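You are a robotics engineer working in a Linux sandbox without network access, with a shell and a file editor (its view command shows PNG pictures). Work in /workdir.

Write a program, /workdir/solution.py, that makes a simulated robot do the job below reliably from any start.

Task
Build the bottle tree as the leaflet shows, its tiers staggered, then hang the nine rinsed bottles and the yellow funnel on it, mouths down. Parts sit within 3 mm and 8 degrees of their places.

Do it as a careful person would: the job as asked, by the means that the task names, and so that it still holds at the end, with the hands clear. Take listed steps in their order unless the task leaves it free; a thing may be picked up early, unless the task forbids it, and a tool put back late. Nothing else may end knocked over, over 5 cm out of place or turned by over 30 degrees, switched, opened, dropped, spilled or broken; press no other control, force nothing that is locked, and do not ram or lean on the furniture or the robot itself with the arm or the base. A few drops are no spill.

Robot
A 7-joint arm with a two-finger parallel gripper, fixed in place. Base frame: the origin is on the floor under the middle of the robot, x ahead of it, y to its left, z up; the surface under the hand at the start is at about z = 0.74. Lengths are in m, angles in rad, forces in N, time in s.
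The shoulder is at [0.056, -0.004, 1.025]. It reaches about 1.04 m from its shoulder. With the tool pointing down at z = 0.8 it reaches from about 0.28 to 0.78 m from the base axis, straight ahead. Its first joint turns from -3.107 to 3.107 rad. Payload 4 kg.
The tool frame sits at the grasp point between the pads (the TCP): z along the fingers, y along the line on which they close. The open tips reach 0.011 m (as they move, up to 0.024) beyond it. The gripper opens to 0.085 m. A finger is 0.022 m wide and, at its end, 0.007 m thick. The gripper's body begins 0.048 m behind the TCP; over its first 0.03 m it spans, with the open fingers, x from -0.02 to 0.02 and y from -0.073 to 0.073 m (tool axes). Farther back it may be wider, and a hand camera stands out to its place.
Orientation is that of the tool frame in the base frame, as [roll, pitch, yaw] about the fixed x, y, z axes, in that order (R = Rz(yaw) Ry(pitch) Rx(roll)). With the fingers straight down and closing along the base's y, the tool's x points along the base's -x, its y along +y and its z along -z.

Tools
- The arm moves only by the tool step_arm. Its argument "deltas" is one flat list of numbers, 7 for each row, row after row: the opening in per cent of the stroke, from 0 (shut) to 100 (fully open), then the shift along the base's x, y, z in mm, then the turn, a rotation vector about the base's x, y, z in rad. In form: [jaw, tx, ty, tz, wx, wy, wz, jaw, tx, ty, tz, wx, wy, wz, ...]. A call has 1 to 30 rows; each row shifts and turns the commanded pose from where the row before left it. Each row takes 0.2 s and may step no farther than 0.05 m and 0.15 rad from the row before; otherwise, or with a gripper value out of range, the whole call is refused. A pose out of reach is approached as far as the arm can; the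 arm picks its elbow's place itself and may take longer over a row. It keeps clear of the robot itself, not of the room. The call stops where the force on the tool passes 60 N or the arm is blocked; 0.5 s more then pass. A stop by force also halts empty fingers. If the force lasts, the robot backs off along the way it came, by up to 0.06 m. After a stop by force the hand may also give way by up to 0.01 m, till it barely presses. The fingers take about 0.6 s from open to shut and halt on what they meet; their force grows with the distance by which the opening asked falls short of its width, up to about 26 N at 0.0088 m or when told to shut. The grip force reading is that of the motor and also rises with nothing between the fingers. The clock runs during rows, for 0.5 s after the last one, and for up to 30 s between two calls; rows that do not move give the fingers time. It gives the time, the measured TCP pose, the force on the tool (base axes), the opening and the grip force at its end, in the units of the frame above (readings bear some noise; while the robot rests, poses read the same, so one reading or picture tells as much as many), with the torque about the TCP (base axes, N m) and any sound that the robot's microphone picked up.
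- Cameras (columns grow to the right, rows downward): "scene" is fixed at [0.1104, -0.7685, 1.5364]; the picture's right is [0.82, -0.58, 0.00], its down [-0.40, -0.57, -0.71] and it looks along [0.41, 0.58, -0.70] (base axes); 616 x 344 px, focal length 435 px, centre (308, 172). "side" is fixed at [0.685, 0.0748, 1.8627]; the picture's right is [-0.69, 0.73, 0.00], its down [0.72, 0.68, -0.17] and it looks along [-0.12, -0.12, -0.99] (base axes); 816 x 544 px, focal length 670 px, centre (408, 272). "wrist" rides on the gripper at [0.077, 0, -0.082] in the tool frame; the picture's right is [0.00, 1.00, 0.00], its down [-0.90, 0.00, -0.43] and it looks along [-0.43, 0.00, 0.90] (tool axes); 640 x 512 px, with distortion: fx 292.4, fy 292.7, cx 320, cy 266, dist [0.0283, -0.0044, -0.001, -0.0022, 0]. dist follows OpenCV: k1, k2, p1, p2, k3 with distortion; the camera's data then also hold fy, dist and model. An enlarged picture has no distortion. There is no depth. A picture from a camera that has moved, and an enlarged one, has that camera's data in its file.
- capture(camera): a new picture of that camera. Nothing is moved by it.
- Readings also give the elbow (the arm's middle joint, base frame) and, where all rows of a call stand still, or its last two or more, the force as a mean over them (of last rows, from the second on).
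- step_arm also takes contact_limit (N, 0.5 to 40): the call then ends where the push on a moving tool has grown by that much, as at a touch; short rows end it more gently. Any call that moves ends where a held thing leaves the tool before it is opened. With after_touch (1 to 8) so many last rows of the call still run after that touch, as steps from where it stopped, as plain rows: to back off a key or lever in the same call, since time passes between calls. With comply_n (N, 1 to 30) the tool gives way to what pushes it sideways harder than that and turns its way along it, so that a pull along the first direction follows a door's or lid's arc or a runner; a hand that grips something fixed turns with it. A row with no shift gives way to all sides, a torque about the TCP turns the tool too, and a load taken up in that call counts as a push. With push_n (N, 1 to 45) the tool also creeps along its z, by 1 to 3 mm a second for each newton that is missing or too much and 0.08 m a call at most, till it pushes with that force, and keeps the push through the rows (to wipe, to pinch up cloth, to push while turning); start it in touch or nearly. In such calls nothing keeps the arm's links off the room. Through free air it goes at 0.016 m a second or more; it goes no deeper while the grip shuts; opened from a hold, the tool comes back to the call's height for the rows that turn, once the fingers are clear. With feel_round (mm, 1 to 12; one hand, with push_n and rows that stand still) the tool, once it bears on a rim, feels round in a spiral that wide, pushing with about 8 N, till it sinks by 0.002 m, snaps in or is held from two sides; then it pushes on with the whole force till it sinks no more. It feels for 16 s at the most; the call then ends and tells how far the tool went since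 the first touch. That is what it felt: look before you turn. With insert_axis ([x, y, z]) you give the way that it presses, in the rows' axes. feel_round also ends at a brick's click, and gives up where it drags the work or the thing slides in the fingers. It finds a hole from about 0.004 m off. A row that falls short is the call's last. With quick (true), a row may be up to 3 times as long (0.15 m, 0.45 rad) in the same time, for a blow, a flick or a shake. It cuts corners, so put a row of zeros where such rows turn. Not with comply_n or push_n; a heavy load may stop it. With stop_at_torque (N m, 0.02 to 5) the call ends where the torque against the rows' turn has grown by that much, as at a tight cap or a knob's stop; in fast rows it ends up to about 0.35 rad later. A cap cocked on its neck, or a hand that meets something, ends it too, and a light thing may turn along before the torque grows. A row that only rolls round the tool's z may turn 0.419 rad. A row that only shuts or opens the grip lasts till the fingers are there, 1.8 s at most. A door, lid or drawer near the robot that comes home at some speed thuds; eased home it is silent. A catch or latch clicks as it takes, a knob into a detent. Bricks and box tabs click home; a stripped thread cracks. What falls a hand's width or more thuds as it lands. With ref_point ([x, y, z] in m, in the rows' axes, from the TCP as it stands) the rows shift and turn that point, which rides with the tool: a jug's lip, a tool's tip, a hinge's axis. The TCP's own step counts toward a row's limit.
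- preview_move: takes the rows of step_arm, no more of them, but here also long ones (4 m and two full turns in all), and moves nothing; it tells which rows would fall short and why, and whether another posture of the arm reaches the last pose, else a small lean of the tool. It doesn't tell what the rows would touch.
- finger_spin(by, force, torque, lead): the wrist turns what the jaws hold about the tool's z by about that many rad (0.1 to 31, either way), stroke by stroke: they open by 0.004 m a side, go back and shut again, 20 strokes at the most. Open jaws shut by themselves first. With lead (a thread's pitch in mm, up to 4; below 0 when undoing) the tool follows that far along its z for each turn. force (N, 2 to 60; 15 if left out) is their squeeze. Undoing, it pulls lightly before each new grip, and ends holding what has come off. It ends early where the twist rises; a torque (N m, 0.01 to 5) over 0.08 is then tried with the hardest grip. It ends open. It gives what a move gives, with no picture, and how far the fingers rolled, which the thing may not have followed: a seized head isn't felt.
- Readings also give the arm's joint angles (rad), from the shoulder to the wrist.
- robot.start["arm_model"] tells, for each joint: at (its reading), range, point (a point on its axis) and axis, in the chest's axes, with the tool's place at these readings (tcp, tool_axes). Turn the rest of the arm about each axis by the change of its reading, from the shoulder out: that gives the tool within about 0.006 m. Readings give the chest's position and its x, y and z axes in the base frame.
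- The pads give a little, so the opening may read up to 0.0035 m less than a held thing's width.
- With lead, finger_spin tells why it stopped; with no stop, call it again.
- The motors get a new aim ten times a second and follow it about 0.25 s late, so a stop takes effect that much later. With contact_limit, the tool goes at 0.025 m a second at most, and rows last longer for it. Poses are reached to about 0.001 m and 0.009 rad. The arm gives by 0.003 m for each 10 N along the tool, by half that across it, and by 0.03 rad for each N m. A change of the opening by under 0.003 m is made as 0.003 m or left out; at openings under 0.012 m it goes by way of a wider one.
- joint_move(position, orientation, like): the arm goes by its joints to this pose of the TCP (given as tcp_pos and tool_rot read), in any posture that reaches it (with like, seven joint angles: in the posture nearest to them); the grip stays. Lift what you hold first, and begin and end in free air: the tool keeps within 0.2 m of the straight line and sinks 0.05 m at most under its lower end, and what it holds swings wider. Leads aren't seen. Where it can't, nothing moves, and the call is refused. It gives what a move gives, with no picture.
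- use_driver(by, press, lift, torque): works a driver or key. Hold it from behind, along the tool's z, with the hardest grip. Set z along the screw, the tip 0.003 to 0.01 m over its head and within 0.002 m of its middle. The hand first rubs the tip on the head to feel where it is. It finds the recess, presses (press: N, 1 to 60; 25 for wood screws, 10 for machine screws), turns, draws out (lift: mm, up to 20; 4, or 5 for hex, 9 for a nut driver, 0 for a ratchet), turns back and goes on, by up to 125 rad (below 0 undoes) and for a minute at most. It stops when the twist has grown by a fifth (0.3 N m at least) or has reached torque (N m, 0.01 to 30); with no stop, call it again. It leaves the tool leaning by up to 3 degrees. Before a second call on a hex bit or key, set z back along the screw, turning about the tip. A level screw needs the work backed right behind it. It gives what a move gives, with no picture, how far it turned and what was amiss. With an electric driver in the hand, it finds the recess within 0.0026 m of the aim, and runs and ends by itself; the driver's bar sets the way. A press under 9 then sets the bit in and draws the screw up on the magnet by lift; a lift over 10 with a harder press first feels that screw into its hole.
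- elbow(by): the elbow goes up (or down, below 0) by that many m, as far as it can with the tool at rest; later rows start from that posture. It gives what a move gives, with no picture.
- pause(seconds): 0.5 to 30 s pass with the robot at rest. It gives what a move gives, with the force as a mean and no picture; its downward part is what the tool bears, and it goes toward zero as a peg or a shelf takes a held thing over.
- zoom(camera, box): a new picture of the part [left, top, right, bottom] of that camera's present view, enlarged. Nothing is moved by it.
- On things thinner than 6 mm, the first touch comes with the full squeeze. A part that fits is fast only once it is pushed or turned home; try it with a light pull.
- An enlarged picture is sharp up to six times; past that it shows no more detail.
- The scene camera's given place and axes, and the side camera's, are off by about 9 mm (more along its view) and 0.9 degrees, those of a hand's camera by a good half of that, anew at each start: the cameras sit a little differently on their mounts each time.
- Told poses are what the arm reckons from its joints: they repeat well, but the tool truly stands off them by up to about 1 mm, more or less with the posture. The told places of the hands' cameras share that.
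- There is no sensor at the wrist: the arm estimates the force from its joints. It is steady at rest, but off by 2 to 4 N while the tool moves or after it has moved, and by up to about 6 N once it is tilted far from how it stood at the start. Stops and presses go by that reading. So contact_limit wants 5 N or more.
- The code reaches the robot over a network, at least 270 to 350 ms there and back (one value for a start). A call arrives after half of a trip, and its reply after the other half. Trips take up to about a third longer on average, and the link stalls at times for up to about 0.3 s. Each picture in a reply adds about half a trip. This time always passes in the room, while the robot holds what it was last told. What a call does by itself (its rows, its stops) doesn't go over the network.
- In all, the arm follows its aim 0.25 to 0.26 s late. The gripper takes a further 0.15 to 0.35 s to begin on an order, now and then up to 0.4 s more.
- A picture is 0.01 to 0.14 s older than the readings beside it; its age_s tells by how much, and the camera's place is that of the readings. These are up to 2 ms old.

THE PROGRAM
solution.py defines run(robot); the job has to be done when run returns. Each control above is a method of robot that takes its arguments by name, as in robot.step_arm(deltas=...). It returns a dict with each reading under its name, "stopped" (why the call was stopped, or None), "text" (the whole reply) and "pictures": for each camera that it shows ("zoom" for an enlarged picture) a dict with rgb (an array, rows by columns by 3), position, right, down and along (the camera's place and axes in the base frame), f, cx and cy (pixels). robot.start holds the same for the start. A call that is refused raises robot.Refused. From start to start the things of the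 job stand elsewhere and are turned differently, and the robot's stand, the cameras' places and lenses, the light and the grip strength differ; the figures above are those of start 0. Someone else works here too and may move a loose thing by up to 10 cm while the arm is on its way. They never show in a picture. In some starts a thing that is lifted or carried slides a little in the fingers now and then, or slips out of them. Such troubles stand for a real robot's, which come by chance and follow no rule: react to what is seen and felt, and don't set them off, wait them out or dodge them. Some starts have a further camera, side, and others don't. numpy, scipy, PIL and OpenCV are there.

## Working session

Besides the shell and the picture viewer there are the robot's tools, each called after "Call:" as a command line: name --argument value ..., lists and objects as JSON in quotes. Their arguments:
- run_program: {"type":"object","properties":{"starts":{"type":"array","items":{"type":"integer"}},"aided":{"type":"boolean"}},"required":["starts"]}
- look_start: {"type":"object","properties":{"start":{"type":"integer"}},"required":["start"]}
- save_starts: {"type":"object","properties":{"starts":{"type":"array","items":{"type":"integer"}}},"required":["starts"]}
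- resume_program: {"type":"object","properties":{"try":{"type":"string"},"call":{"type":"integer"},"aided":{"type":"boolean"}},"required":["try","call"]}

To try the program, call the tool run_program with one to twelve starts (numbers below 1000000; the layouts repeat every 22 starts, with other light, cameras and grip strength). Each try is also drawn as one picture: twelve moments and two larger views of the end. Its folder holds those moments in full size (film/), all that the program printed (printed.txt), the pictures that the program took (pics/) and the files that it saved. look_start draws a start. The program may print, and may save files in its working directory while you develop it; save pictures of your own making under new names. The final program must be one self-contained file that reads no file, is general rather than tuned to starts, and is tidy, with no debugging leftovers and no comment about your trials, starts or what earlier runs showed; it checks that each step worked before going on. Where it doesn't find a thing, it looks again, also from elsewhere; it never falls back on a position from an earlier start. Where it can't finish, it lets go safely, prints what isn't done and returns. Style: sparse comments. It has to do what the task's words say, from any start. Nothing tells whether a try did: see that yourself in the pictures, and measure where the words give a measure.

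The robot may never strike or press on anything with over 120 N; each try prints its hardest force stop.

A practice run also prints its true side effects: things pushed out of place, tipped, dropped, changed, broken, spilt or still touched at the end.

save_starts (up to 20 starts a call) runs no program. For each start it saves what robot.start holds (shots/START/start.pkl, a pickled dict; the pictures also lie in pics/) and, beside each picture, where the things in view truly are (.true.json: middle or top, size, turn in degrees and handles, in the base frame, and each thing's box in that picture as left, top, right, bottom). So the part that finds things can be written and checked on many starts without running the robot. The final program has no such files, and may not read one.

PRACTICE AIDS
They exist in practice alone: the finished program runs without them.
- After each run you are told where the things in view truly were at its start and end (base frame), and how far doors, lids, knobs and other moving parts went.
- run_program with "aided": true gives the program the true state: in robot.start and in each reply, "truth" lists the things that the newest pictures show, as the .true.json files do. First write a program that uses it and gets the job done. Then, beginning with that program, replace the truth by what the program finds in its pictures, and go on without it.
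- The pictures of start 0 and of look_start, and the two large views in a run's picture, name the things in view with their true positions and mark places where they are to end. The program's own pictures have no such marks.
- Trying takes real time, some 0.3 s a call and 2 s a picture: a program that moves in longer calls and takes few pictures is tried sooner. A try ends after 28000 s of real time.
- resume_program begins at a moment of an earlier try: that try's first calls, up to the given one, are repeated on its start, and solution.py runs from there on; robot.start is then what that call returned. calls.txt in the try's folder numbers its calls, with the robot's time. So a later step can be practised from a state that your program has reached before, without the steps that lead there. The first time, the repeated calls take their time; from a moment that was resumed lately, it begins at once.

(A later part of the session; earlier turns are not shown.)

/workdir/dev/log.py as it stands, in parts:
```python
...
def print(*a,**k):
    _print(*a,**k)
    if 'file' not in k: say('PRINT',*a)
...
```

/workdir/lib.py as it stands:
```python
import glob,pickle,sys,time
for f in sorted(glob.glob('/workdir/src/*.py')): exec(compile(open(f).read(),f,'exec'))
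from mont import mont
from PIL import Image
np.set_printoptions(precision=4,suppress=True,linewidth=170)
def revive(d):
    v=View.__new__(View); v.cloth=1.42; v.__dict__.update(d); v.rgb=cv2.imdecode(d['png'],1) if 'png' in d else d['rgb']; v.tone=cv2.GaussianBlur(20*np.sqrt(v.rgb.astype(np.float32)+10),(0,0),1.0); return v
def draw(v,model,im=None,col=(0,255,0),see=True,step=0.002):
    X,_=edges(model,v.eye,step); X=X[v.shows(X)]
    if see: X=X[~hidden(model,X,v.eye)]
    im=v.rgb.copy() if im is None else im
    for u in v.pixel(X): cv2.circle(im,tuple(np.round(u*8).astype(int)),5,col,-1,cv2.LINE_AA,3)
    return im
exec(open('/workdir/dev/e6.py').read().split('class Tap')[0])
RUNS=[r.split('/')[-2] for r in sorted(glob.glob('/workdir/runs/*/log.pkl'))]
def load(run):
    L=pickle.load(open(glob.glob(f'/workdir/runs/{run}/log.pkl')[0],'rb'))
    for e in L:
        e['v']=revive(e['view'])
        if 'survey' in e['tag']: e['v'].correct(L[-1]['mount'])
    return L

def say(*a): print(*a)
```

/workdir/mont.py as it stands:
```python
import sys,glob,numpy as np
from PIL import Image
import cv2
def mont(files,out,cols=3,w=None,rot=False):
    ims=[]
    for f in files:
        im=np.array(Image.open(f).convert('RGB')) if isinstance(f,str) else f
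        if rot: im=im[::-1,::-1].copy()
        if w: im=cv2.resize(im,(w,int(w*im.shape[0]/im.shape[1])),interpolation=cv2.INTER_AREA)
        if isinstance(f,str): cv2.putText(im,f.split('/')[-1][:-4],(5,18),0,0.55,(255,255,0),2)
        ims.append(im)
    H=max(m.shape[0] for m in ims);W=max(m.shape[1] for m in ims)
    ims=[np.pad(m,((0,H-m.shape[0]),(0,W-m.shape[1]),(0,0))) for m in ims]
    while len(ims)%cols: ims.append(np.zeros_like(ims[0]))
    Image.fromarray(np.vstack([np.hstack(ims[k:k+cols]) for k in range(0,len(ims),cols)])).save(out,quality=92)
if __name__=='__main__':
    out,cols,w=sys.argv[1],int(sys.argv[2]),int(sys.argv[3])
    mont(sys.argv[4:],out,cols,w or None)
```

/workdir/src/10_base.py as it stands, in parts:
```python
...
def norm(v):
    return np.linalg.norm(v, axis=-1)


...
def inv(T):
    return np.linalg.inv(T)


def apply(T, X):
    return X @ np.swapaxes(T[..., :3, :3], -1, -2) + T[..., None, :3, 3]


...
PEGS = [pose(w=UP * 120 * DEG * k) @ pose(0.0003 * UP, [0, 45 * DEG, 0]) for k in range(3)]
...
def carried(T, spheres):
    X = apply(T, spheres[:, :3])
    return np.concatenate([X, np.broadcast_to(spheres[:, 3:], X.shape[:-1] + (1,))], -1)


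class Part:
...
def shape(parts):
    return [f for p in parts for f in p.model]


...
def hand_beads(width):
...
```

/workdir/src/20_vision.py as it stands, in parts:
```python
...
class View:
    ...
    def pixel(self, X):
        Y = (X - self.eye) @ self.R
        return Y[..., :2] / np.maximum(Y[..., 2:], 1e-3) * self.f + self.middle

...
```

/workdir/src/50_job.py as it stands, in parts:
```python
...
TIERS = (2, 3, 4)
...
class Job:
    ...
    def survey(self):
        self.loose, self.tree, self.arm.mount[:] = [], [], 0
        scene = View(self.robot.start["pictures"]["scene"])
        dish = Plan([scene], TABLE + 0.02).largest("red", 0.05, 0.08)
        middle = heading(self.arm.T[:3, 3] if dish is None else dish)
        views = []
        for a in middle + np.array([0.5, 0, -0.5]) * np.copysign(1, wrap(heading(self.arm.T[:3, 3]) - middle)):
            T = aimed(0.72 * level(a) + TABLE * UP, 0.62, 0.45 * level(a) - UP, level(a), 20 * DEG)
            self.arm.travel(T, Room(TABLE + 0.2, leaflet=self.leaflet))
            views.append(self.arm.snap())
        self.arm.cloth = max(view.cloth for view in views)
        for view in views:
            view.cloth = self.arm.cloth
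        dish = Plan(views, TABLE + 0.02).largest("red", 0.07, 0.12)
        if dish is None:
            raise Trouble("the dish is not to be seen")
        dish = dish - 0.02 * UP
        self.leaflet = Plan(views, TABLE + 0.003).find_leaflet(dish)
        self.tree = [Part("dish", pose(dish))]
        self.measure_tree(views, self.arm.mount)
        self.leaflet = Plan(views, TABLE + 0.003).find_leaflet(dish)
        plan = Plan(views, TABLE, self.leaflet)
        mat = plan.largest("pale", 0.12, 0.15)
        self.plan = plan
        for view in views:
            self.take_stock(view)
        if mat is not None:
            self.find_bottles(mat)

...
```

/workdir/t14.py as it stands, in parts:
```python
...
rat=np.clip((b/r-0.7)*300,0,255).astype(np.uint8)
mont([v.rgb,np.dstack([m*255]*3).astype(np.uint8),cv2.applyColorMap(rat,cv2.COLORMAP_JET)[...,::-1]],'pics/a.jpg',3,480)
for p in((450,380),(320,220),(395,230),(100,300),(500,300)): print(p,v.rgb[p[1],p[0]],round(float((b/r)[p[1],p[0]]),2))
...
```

Call:
run_program --starts '[18,19,20,21]' --aided true

```text
start 18: the program ran to its end; ended at 1515 s after 679 calls; force stops 0; side effects: none; picture: runs/014_start18/film.png
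truly, at the start (base frame, m): drip dish middle [0.672, -0.001, 0.757], turned -19.0 degrees; white spacer middle [0.441, 0.089, 0.76], turned -66.0 degrees; peg tier middle [0.467, -0.262, 0.776], turned -97.0 degrees; rinsed bottle middle [0.437, 0.27, 0.763], turned 173.0 degrees; rinsed bottle middle [0.452, 0.41, 0.763], turned 173.0 degrees; rinsed bottle middle [0.505, 0.263, 0.763], turned 173.0 degrees; peg tier middle [0.587, -0.52, 0.776], turned -44.0 degrees; rinsed bottle middle [0.521, 0.402, 0.763], turned 173.0 degrees; rinsed bottle middle [0.574, 0.255, 0.763], turned 173.0 degrees; rinsed bottle middle [0.589, 0.395, 0.763], turned 173.0 degrees; peg tier middle [0.629, -0.224, 0.776], turned -93.0 degrees; rinsed bottle middle [0.643, 0.248, 0.763], turned 173.0 degrees; rinsed bottle middle [0.658, 0.387, 0.763], turned 173.0 degrees; rinsed bottle middle [0.711, 0.24, 0.763], turned 173.0 degrees; white spacer middle [0.456, -0.004, 0.76], turned 14.0 degrees; top spike middle [0.475, -0.091, 0.778], turned -64.0 degrees
truly, at the end (base frame, m): drip dish middle [0.672, -0.001, 0.757], turned -19.0 degrees; white spacer middle [0.672, -0.001, 0.778], turned -142.0 degrees; peg tier middle [0.674, -0.018, 0.818], turned -84.0 degrees; rinsed bottle middle [0.736, 0.045, 0.851], turned -54.0 degrees; rinsed bottle middle [0.668, 0.078, 0.898], turned -16.0 degrees; rinsed bottle middle [0.68, -0.079, 0.851], turned 96.0 degrees; peg tier middle [0.687, -0.008, 0.865], turned -27.0 degrees; rinsed bottle middle [0.738, 0.042, 0.945], turned 76.0 degrees; rinsed bottle middle [0.601, 0.032, 0.851], turned 65.0 degrees; rinsed bottle middle [0.674, -0.079, 0.945], turned 49.0 degrees; peg tier middle [0.673, -0.018, 0.912], turned -88.0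 degrees; rinsed bottle middle [0.742, -0.036, 0.898], turned 63.0 degrees; rinsed bottle middle [0.603, 0.036, 0.945], turned 109.0 degrees; rinsed bottle middle [0.608, -0.043, 0.899], turned -69.0 degrees; white spacer middle [0.671, -0.001, 0.943], turned -87.0 degrees; top spike middle [0.671, -0.001, 0.985], turned -28.0 degrees
INJECTED drop spacer [0.5899, -0.025, 0.8885] call 56
Trying again: held thing left the tool
INJECTED drop spacer [0.4536, 0.0806, 0.8828] call 95
Trying again: held thing left the tool
INJECTED drop tier [0.6298, -0.2069, 0.8631] call 145
Trying again: held thing left the tool
INJECTED drop tier [0.6753, -0.2156, 0.9924] call 196
Trying again: held thing left the tool
Trying again: no spacer could be taken
INJECTED drop bottle [0.5099, 0.3011, 0.8232] call 450
Trying again: held thing left the tool
INJECTED drop bottle [0.5981, 0.2463, 1.0645] call 528
Trying again: held thing left the tool
The tree is built; the nine bottles and the funnel hang on it.
time None cpu 171

start 19: the program ran to its end; ended at 1596 s after 703 calls; force stops 0; side effects: none; picture: runs/014_start19/film.png
truly, at the start (base frame, m): drip dish middle [0.604, -0.164, 0.757], turned -19.0 degrees; white spacer middle [0.409, -0.028, 0.76], turned -1.0 degrees; peg tier middle [0.436, -0.412, 0.776], turned 0.0 degrees; rinsed bottle middle [0.421, 0.155, 0.763], turned 171.0 degrees; rinsed bottle middle [0.442, 0.294, 0.763], turned 171.0 degrees; rinsed bottle middle [0.489, 0.145, 0.763], turned 171.0 degrees; peg tier middle [0.473, -0.672, 0.776], turned -103.0 degrees; rinsed bottle middle [0.51, 0.283, 0.763], turned 171.0 degrees; rinsed bottle middle [0.558, 0.135, 0.763], turned 171.0 degrees; rinsed bottle middle [0.579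, 0.273, 0.763], turned 171.0 degrees; peg tier middle [0.736, -0.429, 0.776], turned 177.0 degrees; rinsed bottle middle [0.626, 0.124, 0.763], turned 171.0 degrees; rinsed bottle middle [0.647, 0.263, 0.763], turned 171.0 degrees; rinsed bottle middle [0.694, 0.114, 0.763], turned 171.0 degrees; white spacer middle [0.352, -0.124, 0.76], turned 8.0 degrees; top spike middle [0.588, -0.428, 0.778], turned 77.0 degrees
truly, at the end (base frame, m): drip dish middle [0.604, -0.164, 0.757], turned -19.0 degrees; white spacer middle [0.548, -0.232, 0.766], turned 40.0 degrees; peg tier middle [0.436, -0.412, 0.776], turned 0.0 degrees; rinsed bottle middle [0.421, 0.155, 0.763], turned 171.0 degrees; rinsed bottle middle [0.442, 0.294, 0.763], turned 171.0 degrees; rinsed bottle middle [0.489, 0.145, 0.763], turned 171.0 degrees; peg tier middle [0.473, -0.672, 0.776], turned -103.0 degrees; rinsed bottle middle [0.51, 0.283, 0.763], turned 171.0 degrees; rinsed bottle middle [0.558, 0.135, 0.763], turned 171.0 degrees; rinsed bottle middle [0.579, 0.273, 0.763], turned 171.0 degrees; peg tier middle [0.736, -0.429, 0.776], turned 177.0 degrees; rinsed bottle middle [0.626, 0.124, 0.763], turned 171.0 degrees; rinsed bottle middle [0.647, 0.263, 0.763], turned 171.0 degrees; rinsed bottle middle [0.694, 0.114, 0.763], turned 171.0 degrees; white spacer middle [0.621, -0.231, 0.763], turned -26.0 degrees; top spike middle [0.588, -0.428, 0.778], turned 77.0 degrees
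INJECTED drop spacer [0.5894, -0.2078, 0.8472] call 54
Trying again: held thing left the tool
INJECTED drop spacer [0.6032, -0.1651, 0.8326] call 91
Trying again: held thing left the tool
Trying again: no spacer could be taken
Trying again: no spacer could be taken
Trying again: no spacer could be taken
Not done: spacer, tier, tier, tier, spacer, spike, funnel, 9 bottles
time 1596.0 cpu 181

start 20: the program ran to its end; ended at 2478 s after 1040 calls; force stops 0; side effects: none; picture: runs/014_start20/film.png
truly, at the start (base frame, m): drip dish middle [0.588, -0.148, 0.757], turned -57.0 degrees; white spacer middle [0.362, -0.009, 0.76], turned -38.0 degrees; peg tier middle [0.42, -0.415, 0.776], turned -98.0 degrees; rinsed bottle middle [0.433, 0.118, 0.763], turned -172.0 degrees; rinsed bottle middle [0.412, 0.256, 0.763], turned -172.0 degrees; rinsed bottle middle [0.501, 0.128, 0.763], turned -172.0 degrees; peg tier middle [0.528, -0.624, 0.776], turned 124.0 degrees; rinsed bottle middle [0.48, 0.266, 0.763], turned -172.0 degrees; rinsed bottle middle [0.569, 0.138, 0.763], turned -172.0 degrees; rinsed bottle middle [0.548, 0.277, 0.763], turned -172.0 degrees; peg tier middle [0.634, -0.405, 0.776], turned -83.0 degrees; rinsed bottle middle [0.638, 0.149, 0.763], turned -172.0 degrees; rinsed bottle middle [0.616, 0.287, 0.763], turned -172.0 degrees; rinsed bottle middle [0.706, 0.159, 0.763], turned -172.0 degrees; white spacer middle [0.369, -0.169, 0.76], turned 20.0 degrees; top spike middle [0.378, -0.311, 0.778], turned 94.0 degrees
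truly, at the end (base frame, m): drip dish middle [0.588, -0.148, 0.757], turned -57.0 degrees; white spacer middle [0.362, -0.009, 0.76], turned -38.0 degrees; peg tier middle [0.597, -0.163, 0.818], turned -59.0 degrees; rinsed bottle middle [0.433, 0.118, 0.763], turned -172.0 degrees; rinsed bottle middle [0.412, 0.256, 0.763], turned -172.0 degrees; rinsed bottle middle [0.501, 0.128, 0.763], turned -172.0 degrees; peg tier middle [0.579, -0.134, 0.865], turned 121.0 degrees; rinsed bottle middle [0.48, 0.266, 0.763], turned -172.0 degrees; rinsed bottle middle [0.569, 0.138, 0.763], turned -172.0 degrees; rinsed bottle middle [0.548, 0.277, 0.763], turned -172.0 degrees; peg tier middle [0.593, -0.097, 0.782], turned -23.0 degrees; rinsed bottle middle [0.638, 0.149, 0.763], turned -172.0 degrees; rinsed bottle middle [0.616, 0.287, 0.763], turned -172.0 degrees; rinsed bottle middle [0.706, 0.159, 0.763], turned -172.0 degrees; white spacer middle [0.588, -0.148, 0.778], turned 62.0 degrees; top spike middle [0.378, -0.311, 0.778], turned 94.0 degrees
INJECTED drop tier [0.5884, -0.1474, 0.9424] call 90
Trying again: held thing left the tool
Trying again: no tier could be taken
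Trying again: no tier could be taken
Trying again: no tier could be taken
Trying again: no tier could be taken
Trying again: no tier could be taken
Not done: tier, spacer, spike, funnel, 9 bottles
time 2478.0 cpu 270

start 21: the program ran to its end; ended at 1255 s after 573 calls; force stops 0; side effects: none; picture: runs/014_start21/film.png
truly, at the start (base frame, m): drip dish middle [0.559, -0.054, 0.757], turned 27.0 degrees; white spacer middle [0.36, 0.006, 0.76], turned -9.0 degrees; peg tier middle [0.446, -0.33, 0.776], turned -91.0 degrees; rinsed bottle middle [0.416, 0.253, 0.763], turned 170.0 degrees; rinsed bottle middle [0.438, 0.391, 0.763], turned 170.0 degrees; rinsed bottle middle [0.484, 0.242, 0.763], turned 170.0 degrees; peg tier middle [0.531, -0.489, 0.776], turned 84.0 degrees; rinsed bottle middle [0.506, 0.38, 0.763], turned 170.0 degrees; rinsed bottle middle [0.552, 0.231, 0.763], turned 170.0 degrees; rinsed bottle middle [0.574, 0.369, 0.763], turned 170.0 degrees; peg tier middle [0.602, -0.297, 0.776], turned -78.0 degrees; rinsed bottle middle [0.62, 0.22, 0.763], turned 170.0 degrees; rinsed bottle middle [0.642, 0.358, 0.763], turned 170.0 degrees; rinsed bottle middle [0.688, 0.209, 0.763], turned 170.0 degrees; white spacer middle [0.36, -0.059, 0.76], turned -19.0 degrees; top spike middle [0.348, -0.186, 0.778], turned -51.0 degrees
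truly, at the end (base frame, m): drip dish middle [0.558, -0.054, 0.757], turned 27.0 degrees; white spacer middle [0.559, -0.054, 0.778], turned -33.0 degrees; peg tier middle [0.558, -0.072, 0.818], turned -93.0 degrees; rinsed bottle middle [0.416, 0.253, 0.763], turned 170.0 degrees; rinsed bottle middle [0.438, 0.391, 0.763], turned 170.0 degrees; rinsed bottle middle [0.484, 0.242, 0.763], turned 170.0 degrees; peg tier middle [0.589, -0.114, 0.797], turned 66.0 degrees; rinsed bottle middle [0.506, 0.38, 0.763], turned 170.0 degrees; rinsed bottle middle [0.552, 0.231, 0.763], turned 170.0 degrees; rinsed bottle middle [0.574, 0.369, 0.763], turned 170.0 degrees; peg tier middle [0.574, -0.063, 0.865], turned -30.0 degrees; rinsed bottle middle [0.62, 0.22, 0.763], turned 170.0 degrees; rinsed bottle middle [0.642, 0.358, 0.763], turned 170.0 degrees; rinsed bottle middle [0.688, 0.209, 0.763], turned 170.0 degrees; white spacer middle [0.496, -0.117, 0.763], turned -174.0 degrees; top spike middle [0.348, -0.186, 0.778], turned -51.0 degrees
INJECTED drop spacer [0.5591, -0.0531, 0.8484] call 54
Trying again: held thing left the tool
INJECTED drop tier [0.5691, -0.3664, 0.9562] call 126
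Trying again: held thing left the tool
INJECTED drop tier [0.5626, -0.3794, 0.9175] call 156
Trying again: held thing left the tool
INJECTED drop tier [0.5766, -0.0949, 0.9883] call 186
Trying again: held thing left the tool
Trying again: no tier could be taken
Trying again: no tier could be taken
Not done: tier, spacer, spike, funnel, 9 bottles
time 1255.2 cpu 156
```

```bash
cd /workdir; cat > t16.py <<'E'
exec(open('lib.py').read())
import sys
ims=[]
for run in sys.argv[1:]:
    L=pickle.load(open(f'runs/{run}/log.pkl','rb'))
    prev=None
    for i,e in enumerate(L):
        if 'free_hand' in e['tag'] and (prev is None or 'free_hand' not in prev):
            odd=[]
            for t in e['truth']:
                c=np.array(t['centre']); kn=[Part(k,T) for k,T in e['loose']+e['tree']]+[Part('bottle',T) for T in e['hung'].values()]
                if min(norm(p.middle-c) for p in kn)>0.022: odd.append((t['name'],t['centre'],t['tilt'],'r',round(norm(c[:2]-e['tree'][0][1][:2,3]),3)))
            print(run,i,odd)
        prev=e['tag']
    del L
E
python3 t16.py 014_start18 014_start19 014_start20 014_start21; grep -n -A14 "INJECTED drop tier .0.6753" runs/014_start18/notes.txt | cut -c1-150;  grep -B14 -A3 "no spacer could" runs/014_start18/notes.txt | cut -c1-150
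```

```text
014_start18 24 [('white spacer', [0.439, -0.004, 0.758], 90, 'r', np.float64(0.234))]
014_start18 36 [('white spacer', [0.411, 0.141, 0.758], 90, 'r', np.float64(0.297))]
014_start18 51 [('peg tier', [0.661, -0.258, 0.763], 67, 'r', np.float64(0.258))]
014_start18 66 [('peg tier', [0.661, -0.306, 0.776], 0, 'r', np.float64(0.306)), ('peg tier', [0.668, -0.216, 0.763], 67, 'r', np.float64(0.216))]
014_start18 155 [('rinsed bottle', [0.507, 0.271, 0.763], 90, 'r', np.float64(0.318))]
014_start18 181 [('rinsed bottle', [0.603, 0.23, 0.764], 90, 'r', np.float64(0.241))]
014_start19 24 [('white spacer', [0.548, -0.232, 0.766], 0, 'r', np.float64(0.088))]
014_start19 37 [('white spacer', [0.621, -0.231, 0.763], 124, 'r', np.float64(0.069))]
014_start20 32 [('peg tier', [0.593, -0.097, 0.782], 0, 'r', np.float64(0.051))]
014_start21 23 [('white spacer', [0.496, -0.117, 0.763], 124, 'r', np.float64(0.089))]
014_start21 46 [('peg tier', [0.555, -0.404, 0.776], 0, 'r', np.float64(0.35))]
014_start21 57 [('peg tier', [0.552, -0.399, 0.776], 0, 'r', np.float64(0.346))]
014_start21 68 [('peg tier', [0.589, -0.114, 0.797], 57, 'r', np.float64(0.068))]
85:[65 418.7] PRINT INJECTED drop tier [0.6753, -0.2156, 0.9924] call 196
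86-[65 418.7] PRINT Trying again: held thing left the tool
87-[67 None] stock red [ 0.6749 -0.1851  0.74  ] ('tier', array([ 0.6702, -0.1754,  0.7567]), 68) 0.4
88-[68 None] stock red [ 0.6636 -0.3013  0.74  ] ('tier', array([ 0.6554, -0.2894,  0.74  ]), 0) 0.43
89-[70 None] stock red [ 0.6833 -0.1998  0.74  ] ('tier', array([ 0.6698, -0.1753,  0.7567]), 68) 0.69
90-[71 None] rim [0. 0. 0.] 0.97
91-[77 None] tree [0.83 0.87 0.86 0.66 0.62 0.74] [ 0.6732 -0.0005  0.7402] -19.657806239576377 [ 4.19    0.6164 -4.803  -3.8405  1.1441 -3.4258]
92-[77 None] top tier [-0.3 -0.   1.7 -2.1 -0.  -1. ] 0.7735597735597736
93-[77 None] plan tier 0.31
94-[78 None] sight tier 0.2 0.78
95-[79 None] sight tier 0.3 0.76
96-[79 509.1] grip 0.0199
97-[80 None] held tier [-0.1  0.4 -1.6 -0.7 -3.4  0.9] 0.76
98-[80 None] target tier [-0.3  0.1  0.4 -0.  -0.  -1.3] 0.82 958
99-[80 520.1] seat [0.1 0.1 0.6] [-1.2  1.1  6.6] 
[115 None] sight spacer 0.5 0.74
[115 708.9] SHORT [-0.0007  0.0017 -0.0026] [-0.0006  0.0281  0.0144] [ 0.052  0.922  0.419  1.452 -0.447  1.361  0.019] time_s: 708.9
tcp_pos: [0.4776, -0.0244, 0.7985]
tool_rot: [-3.126, 0.499, -0.487]
ft_force: [-0.9, -2.4, 7.4]
moment: [0.26, -0.93, -0.3]
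width: 0.0403
grip_force: 0.0
joint angles: [0.052, 0.922, 0.419, 1.452, -0.447, 1.361, 0.019]
elbow: [0.3971, 0.0119, 1.277]
joints allow a turn about the tool's z of: [3.665, -4.363]
chest position: [-0.0002, -0.0, 1.0247]
chest axes: [[1.0, 0.0, 0.0002], [0.
[116 None] sight spacer 0.6 0.67
[116 710.9] PRINT Trying again: no spacer could be taken
[116 714.0] SHORT [ 0.0007 -0.0014  0.0025] [ 0.0025 -0.0324 -0.0029] [ 0.632  0.178  0.599  1.363  0.016  1.314 -0.602] time_s: 714.0
tcp_pos: [0.5379, 0.0326, 1.1645]
tool_rot: [-3.056, -0.326, -0.557]
```

```bash
cd /workdir; grep "^\[" runs/014_start18/notes.txt | awk -F'[][ ]' '$2>=22 && $2<=34 || $2>=104 && $2<=128' | cut -c1-140; echo; grep "^\[" runs/014_start19/notes.txt | awk -F'[][ ]' '$2>=23 && $2<=62' | cut -c1-140
```

```text
[22 None] sight spacer 0.3 0.79
[23 None] sight spacer 0.2 0.85
[23 110.7] grip 0.0199
[23 118.3] PRINT INJECTED drop spacer [0.5899, -0.025, 0.8885] call 56
[23 118.3] PRINT Trying again: held thing left the tool
[25 None] stock pale [0.4352 0.0005 0.74  ] ('spacer', array([0.4215, 0.0059, 0.758 ]), 90) 0.87
[26 None] stock pale [0.435  0.1963 0.74  ] ('spacer', array([0.3997, 0.233 , 0.7683]), 124) 0.37
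[27 None] rim [0. 0. 0.] 0.97
[33 None] tree [0.98 0.95 0.95 0.55 0.73 0.54] [ 0.6725 -0.0005  0.74  ] -19.422215711537483 [ 4.19    0.6164 -4.803  -3.8405  1.1441 -3.425
[33 None] plan spacer 0.04
[34 None] sight spacer 0.4 0.78
[105 None] stock pale [0.5771 0.2042 0.74  ] ('spacer', array([0.5799, 0.1898, 0.7683]), 124) 0.2
[106 None] stock pale [0.6888 0.1879 0.74  ] ('spacer', array([0.7009, 0.1787, 0.7683]), 124) 0.27
[107 None] stock pale [0.4833 0.1939 0.74  ] ('spacer', array([0.4843, 0.2018, 0.7683]), 124) 0.19
[114 None] stock pale [0.4375 0.3297 0.74  ] ('spike', array([0.4259, 0.3333, 0.7627]), 102) 0.14
[114 None] plan spacer 5.31
[115 None] sight spacer 0.5 0.74
[115 708.9] SHORT [-0.0007  0.0017 -0.0026] [-0.0006  0.0281  0.0144] [ 0.052  0.922  0.419  1.452 -0.447  1.361  0.019] time_s: 708.9
[116 None] sight spacer 0.6 0.67
[116 710.9] PRINT Trying again: no spacer could be taken
[116 714.0] SHORT [ 0.0007 -0.0014  0.0025] [ 0.0025 -0.0324 -0.0029] [ 0.632  0.178  0.599  1.363  0.016  1.314 -0.602] time_s: 714.0
[117 None] rim [0. 0. 0.] 0.84
[123 None] tree [0.73 0.71 0.72 0.74 0.78 0.75] [ 0.6728 -0.0002  0.7402] -24.313185495130956 [ 4.19    0.6164 -4.803  -3.8405  1.1441 -3.42
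[123 None] top tier [-0.2 -0.   0.9 -2.2 -0.2 -2.2] 0.8300220750551877
[125 None] stock pale [0.4326 0.2029 0.74  ] ('spacer', array([0.4328, 0.2079, 0.7683]), 124) 0.24

[23 None] sight spacer 0.3 0.83
[23 104.3] grip 0.02
[23 113.2] PRINT INJECTED drop spacer [0.5894, -0.2078, 0.8472] call 54
[23 113.2] PRINT Trying again: held thing left the tool
[25 None] stock pale [ 0.5481 -0.2323  0.74  ] ('spacer', array([ 0.5492, -0.2286,  0.74  ]), 0) 0.49
[26 None] stock pale [0.3898 0.0817 0.74  ] ('spacer', array([0.388 , 0.095 , 0.7683]), 124) 0.29
[27 None] rim [0. 0. 0.] 0.97
[33 None] tree [0.94 0.92 0.94 0.64 0.86 0.65] [ 0.6039 -0.1637  0.74  ] -19.10555326496904 [ 1.0594  2.523   0.4226 -1.6673  1.8952  4.2632
[33 None] plan spacer 0.06
[34 None] sight spacer 0.3 0.78
[35 None] sight spacer 0.4 0.84
[35 177.2] grip 0.02
[36 None] held spacer [ 0.6 -0.1 -0.2  0.6 -1.   0.8] 0.85
[36 None] target dish [-0.   0.   0.4 -0.   0.   2.4] 0.9 440
[36 188.1] PRINT INJECTED drop spacer [0.6032, -0.1651, 0.8326] call 91
[36 188.1] PRINT Trying again: held thing left the tool
[38 None] stock pale [ 0.6177 -0.2339  0.74  ] ('spacer', array([ 0.6108, -0.2467,  0.7683]), 124) 0.47
[39 None] stock pale [0.6695 0.0472 0.74  ] ('spacer', array([0.69  , 0.0512, 0.758 ]), 90) 0.25
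[40 None] rim [0. 0. 0.] 0.97
[46 None] tree [0.96 0.98 0.85 0.72 0.82 0.58] [ 0.6039 -0.1639  0.7404] -18.828729995565485 [ 1.0594  2.523   0.4226 -1.6673  1.8952  4.263
[46 None] plan spacer 0.73
[47 None] sight spacer 7.1 0.0
[49 None] stock pale [ 0.5467 -0.2313  0.74  ] ('spacer', array([ 0.5488, -0.2285,  0.74  ]), 0) 0.5
[53 None] stock pale [0.4193 0.0878 0.74  ] ('spacer', array([0.4133, 0.0919, 0.7683]), 124) 0.27
[60 None] stock pale [0.9587 0.0354 0.74  ] ('spacer', array([0.952 , 0.0463, 0.758 ]), 90) 0.13
[62 None] stock pale [0.9711 0.0323 0.74  ] ('spacer', array([0.9755, 0.0337, 0.7683]), 124) 0.16
```

```bash
cd /workdir; cat > t17.py <<'E'
exec(open('lib.py').read())
ims=[]
for run,ii in (('014_start18',(114,115,116)),('014_start19',(24,25,37,38)),('014_start20',(32,)),('014_start21',(23,24,68,))):
    L=pickle.load(open(f'runs/{run}/log.pkl','rb'))
    for i in ii:
        e=L[i]; v=revive(e['view']); im=draw(v,shape([Part(k,T) for k,T in e['loose']]),step=0.003)
        if 'take_stock' not in e['tag'] and 'search' in e['tag']:
            c=np.clip(v.pixel(e['tree'][0][1][:3,3]).astype(int),[125,100],[515,412]); im=cv2.resize(v.rgb[c[1]-100:c[1]+100,c[0]-125:c[0]+125],(640,512),interpolation=cv2.INTER_CUBIC)
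        cv2.putText(im,f'{run[4:]} {i}',(5,30),0,1,(255,255,0),2); ims.append(im)
    del L
mont(ims,'pics/a.jpg',4,450)
E
python3 t17.py
```

```text
(no output)
```

View /workdir/pics/a.jpg

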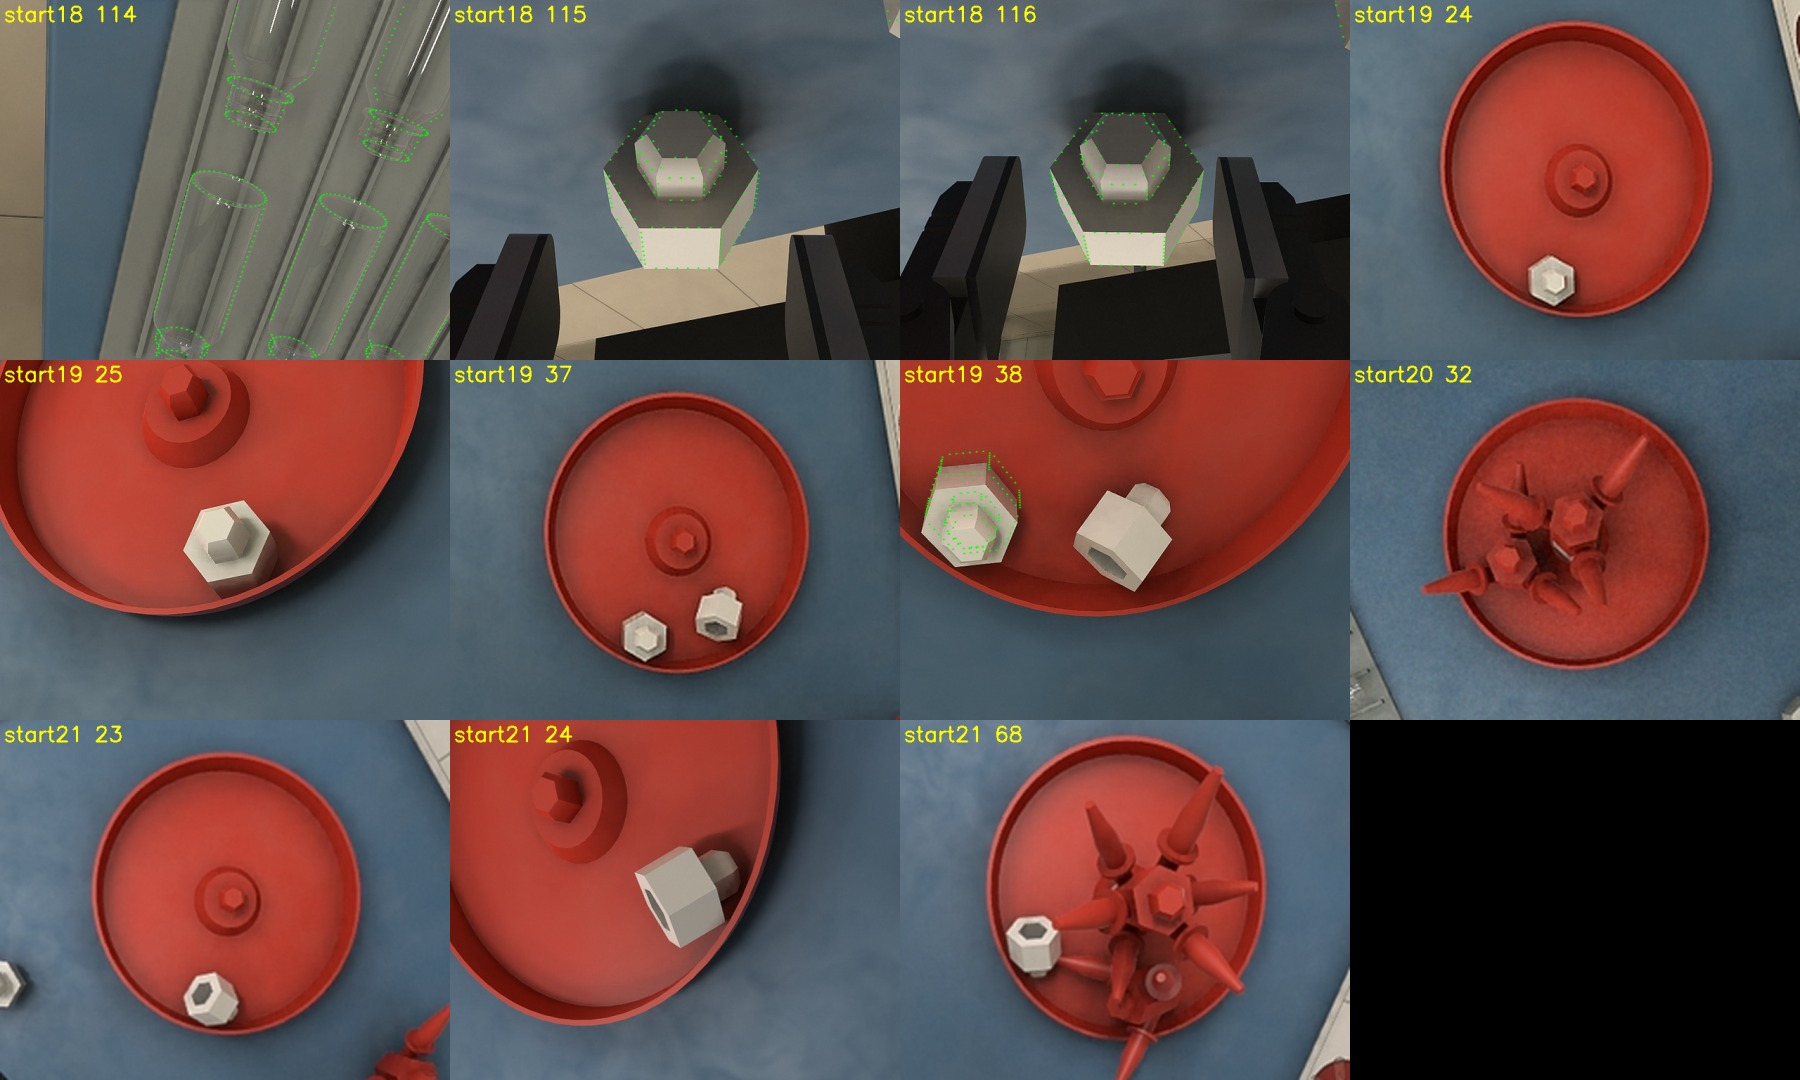

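```bash
cd /workdir; cat > t18.py <<'E'
exec(open('lib.py').read())
L=pickle.load(open('runs/014_start18/log.pkl','rb'))
for i in (115,116):
    e=L[i]; T=e['T']; tree=[Part(k,M) for k,M in e['tree']]
    H=hand_beads(0.04); W=carried(T,H)
    for n in TIERS:
        for k in range(3):
            tip=apply(tree[n].T@PEGS[k],np.array([[0,0,0.0987]])); Y=apply(inv(T),tip)[0]
            d=norm(H[:,:3]-Y)-H[:,3]
            if d.min()<0.04: print(i,n,k,'tool frame',np.round(Y*1000),'clear',round(d.min()*1000,1),H[d.argmin()],'from tcp',np.round((tip[0]-T[:3,3])*1000))
    print([(t['name'],t['yaw'],t['tilt'],t['centre']) for t in e['truth'] if t['name'] in('peg tier','drip dish')])
E
python3 t18.py; ls runs/014_start18/film; sed -n '325,345p' runs/014_start18/calls.txt | tr '\n' ';'
```

```text
115 3 1 tool frame [  67.  -46. -120.] clear 10.5 [ 0.055 -0.029 -0.148  0.025] from tcp [126. -13.  69.]
[('drip dish', -19.0, 0, [0.672, -0.001, 0.757]), ('peg tier', -82.0, 0, [0.675, -0.018, 0.818]), ('peg tier', -21.0, 0, [0.689, -0.007, 0.865]), ('peg tier', -82.0, 0, [0.675, -0.017, 0.912])]
116 3 1 tool frame [  72.  -50. -154.] clear 2.3 [ 0.055 -0.029 -0.148  0.025] from tcp [143. -22. 101.]
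[('drip dish', -19.0, 0, [0.672, -0.001, 0.757]), ('peg tier', -84.0, 1, [0.674, -0.017, 0.819]), ('peg tier', -24.0, 6, [0.685, -0.008, 0.868]), ('peg tier', -85.0, 6, [0.666, -0.021, 0.913])]
00_0s.png
01_40s.png
02_96s.png
03_148s.png
04_251s.png
05_354s.png
06_548s.png
07_752s.png
08_933s.png
09_1106s.png
10_1365s.png
11_1515s.png
325 691.5 s zoom;326 694.4 s step_arm;327 694.8 s zoom;328 697.9 s step_arm;329 698.3 s zoom;330 706.8 s step_arm;331 707.2 s zoom;332 708.9 s step_arm;333 709.3 s zoom;334 710.9 s step_arm;335 714.0 s step_arm;336 716.3 s step_arm;337 716.7 s zoom;338 719.3 s step_arm;339 719.7 s zoom;340 723.5 s step_arm;341 723.9 s zoom;342 726.4 s joint_move;343 730.6 s joint_move;344 734.7 s joint_move;345 738.5 s joint_move;
```

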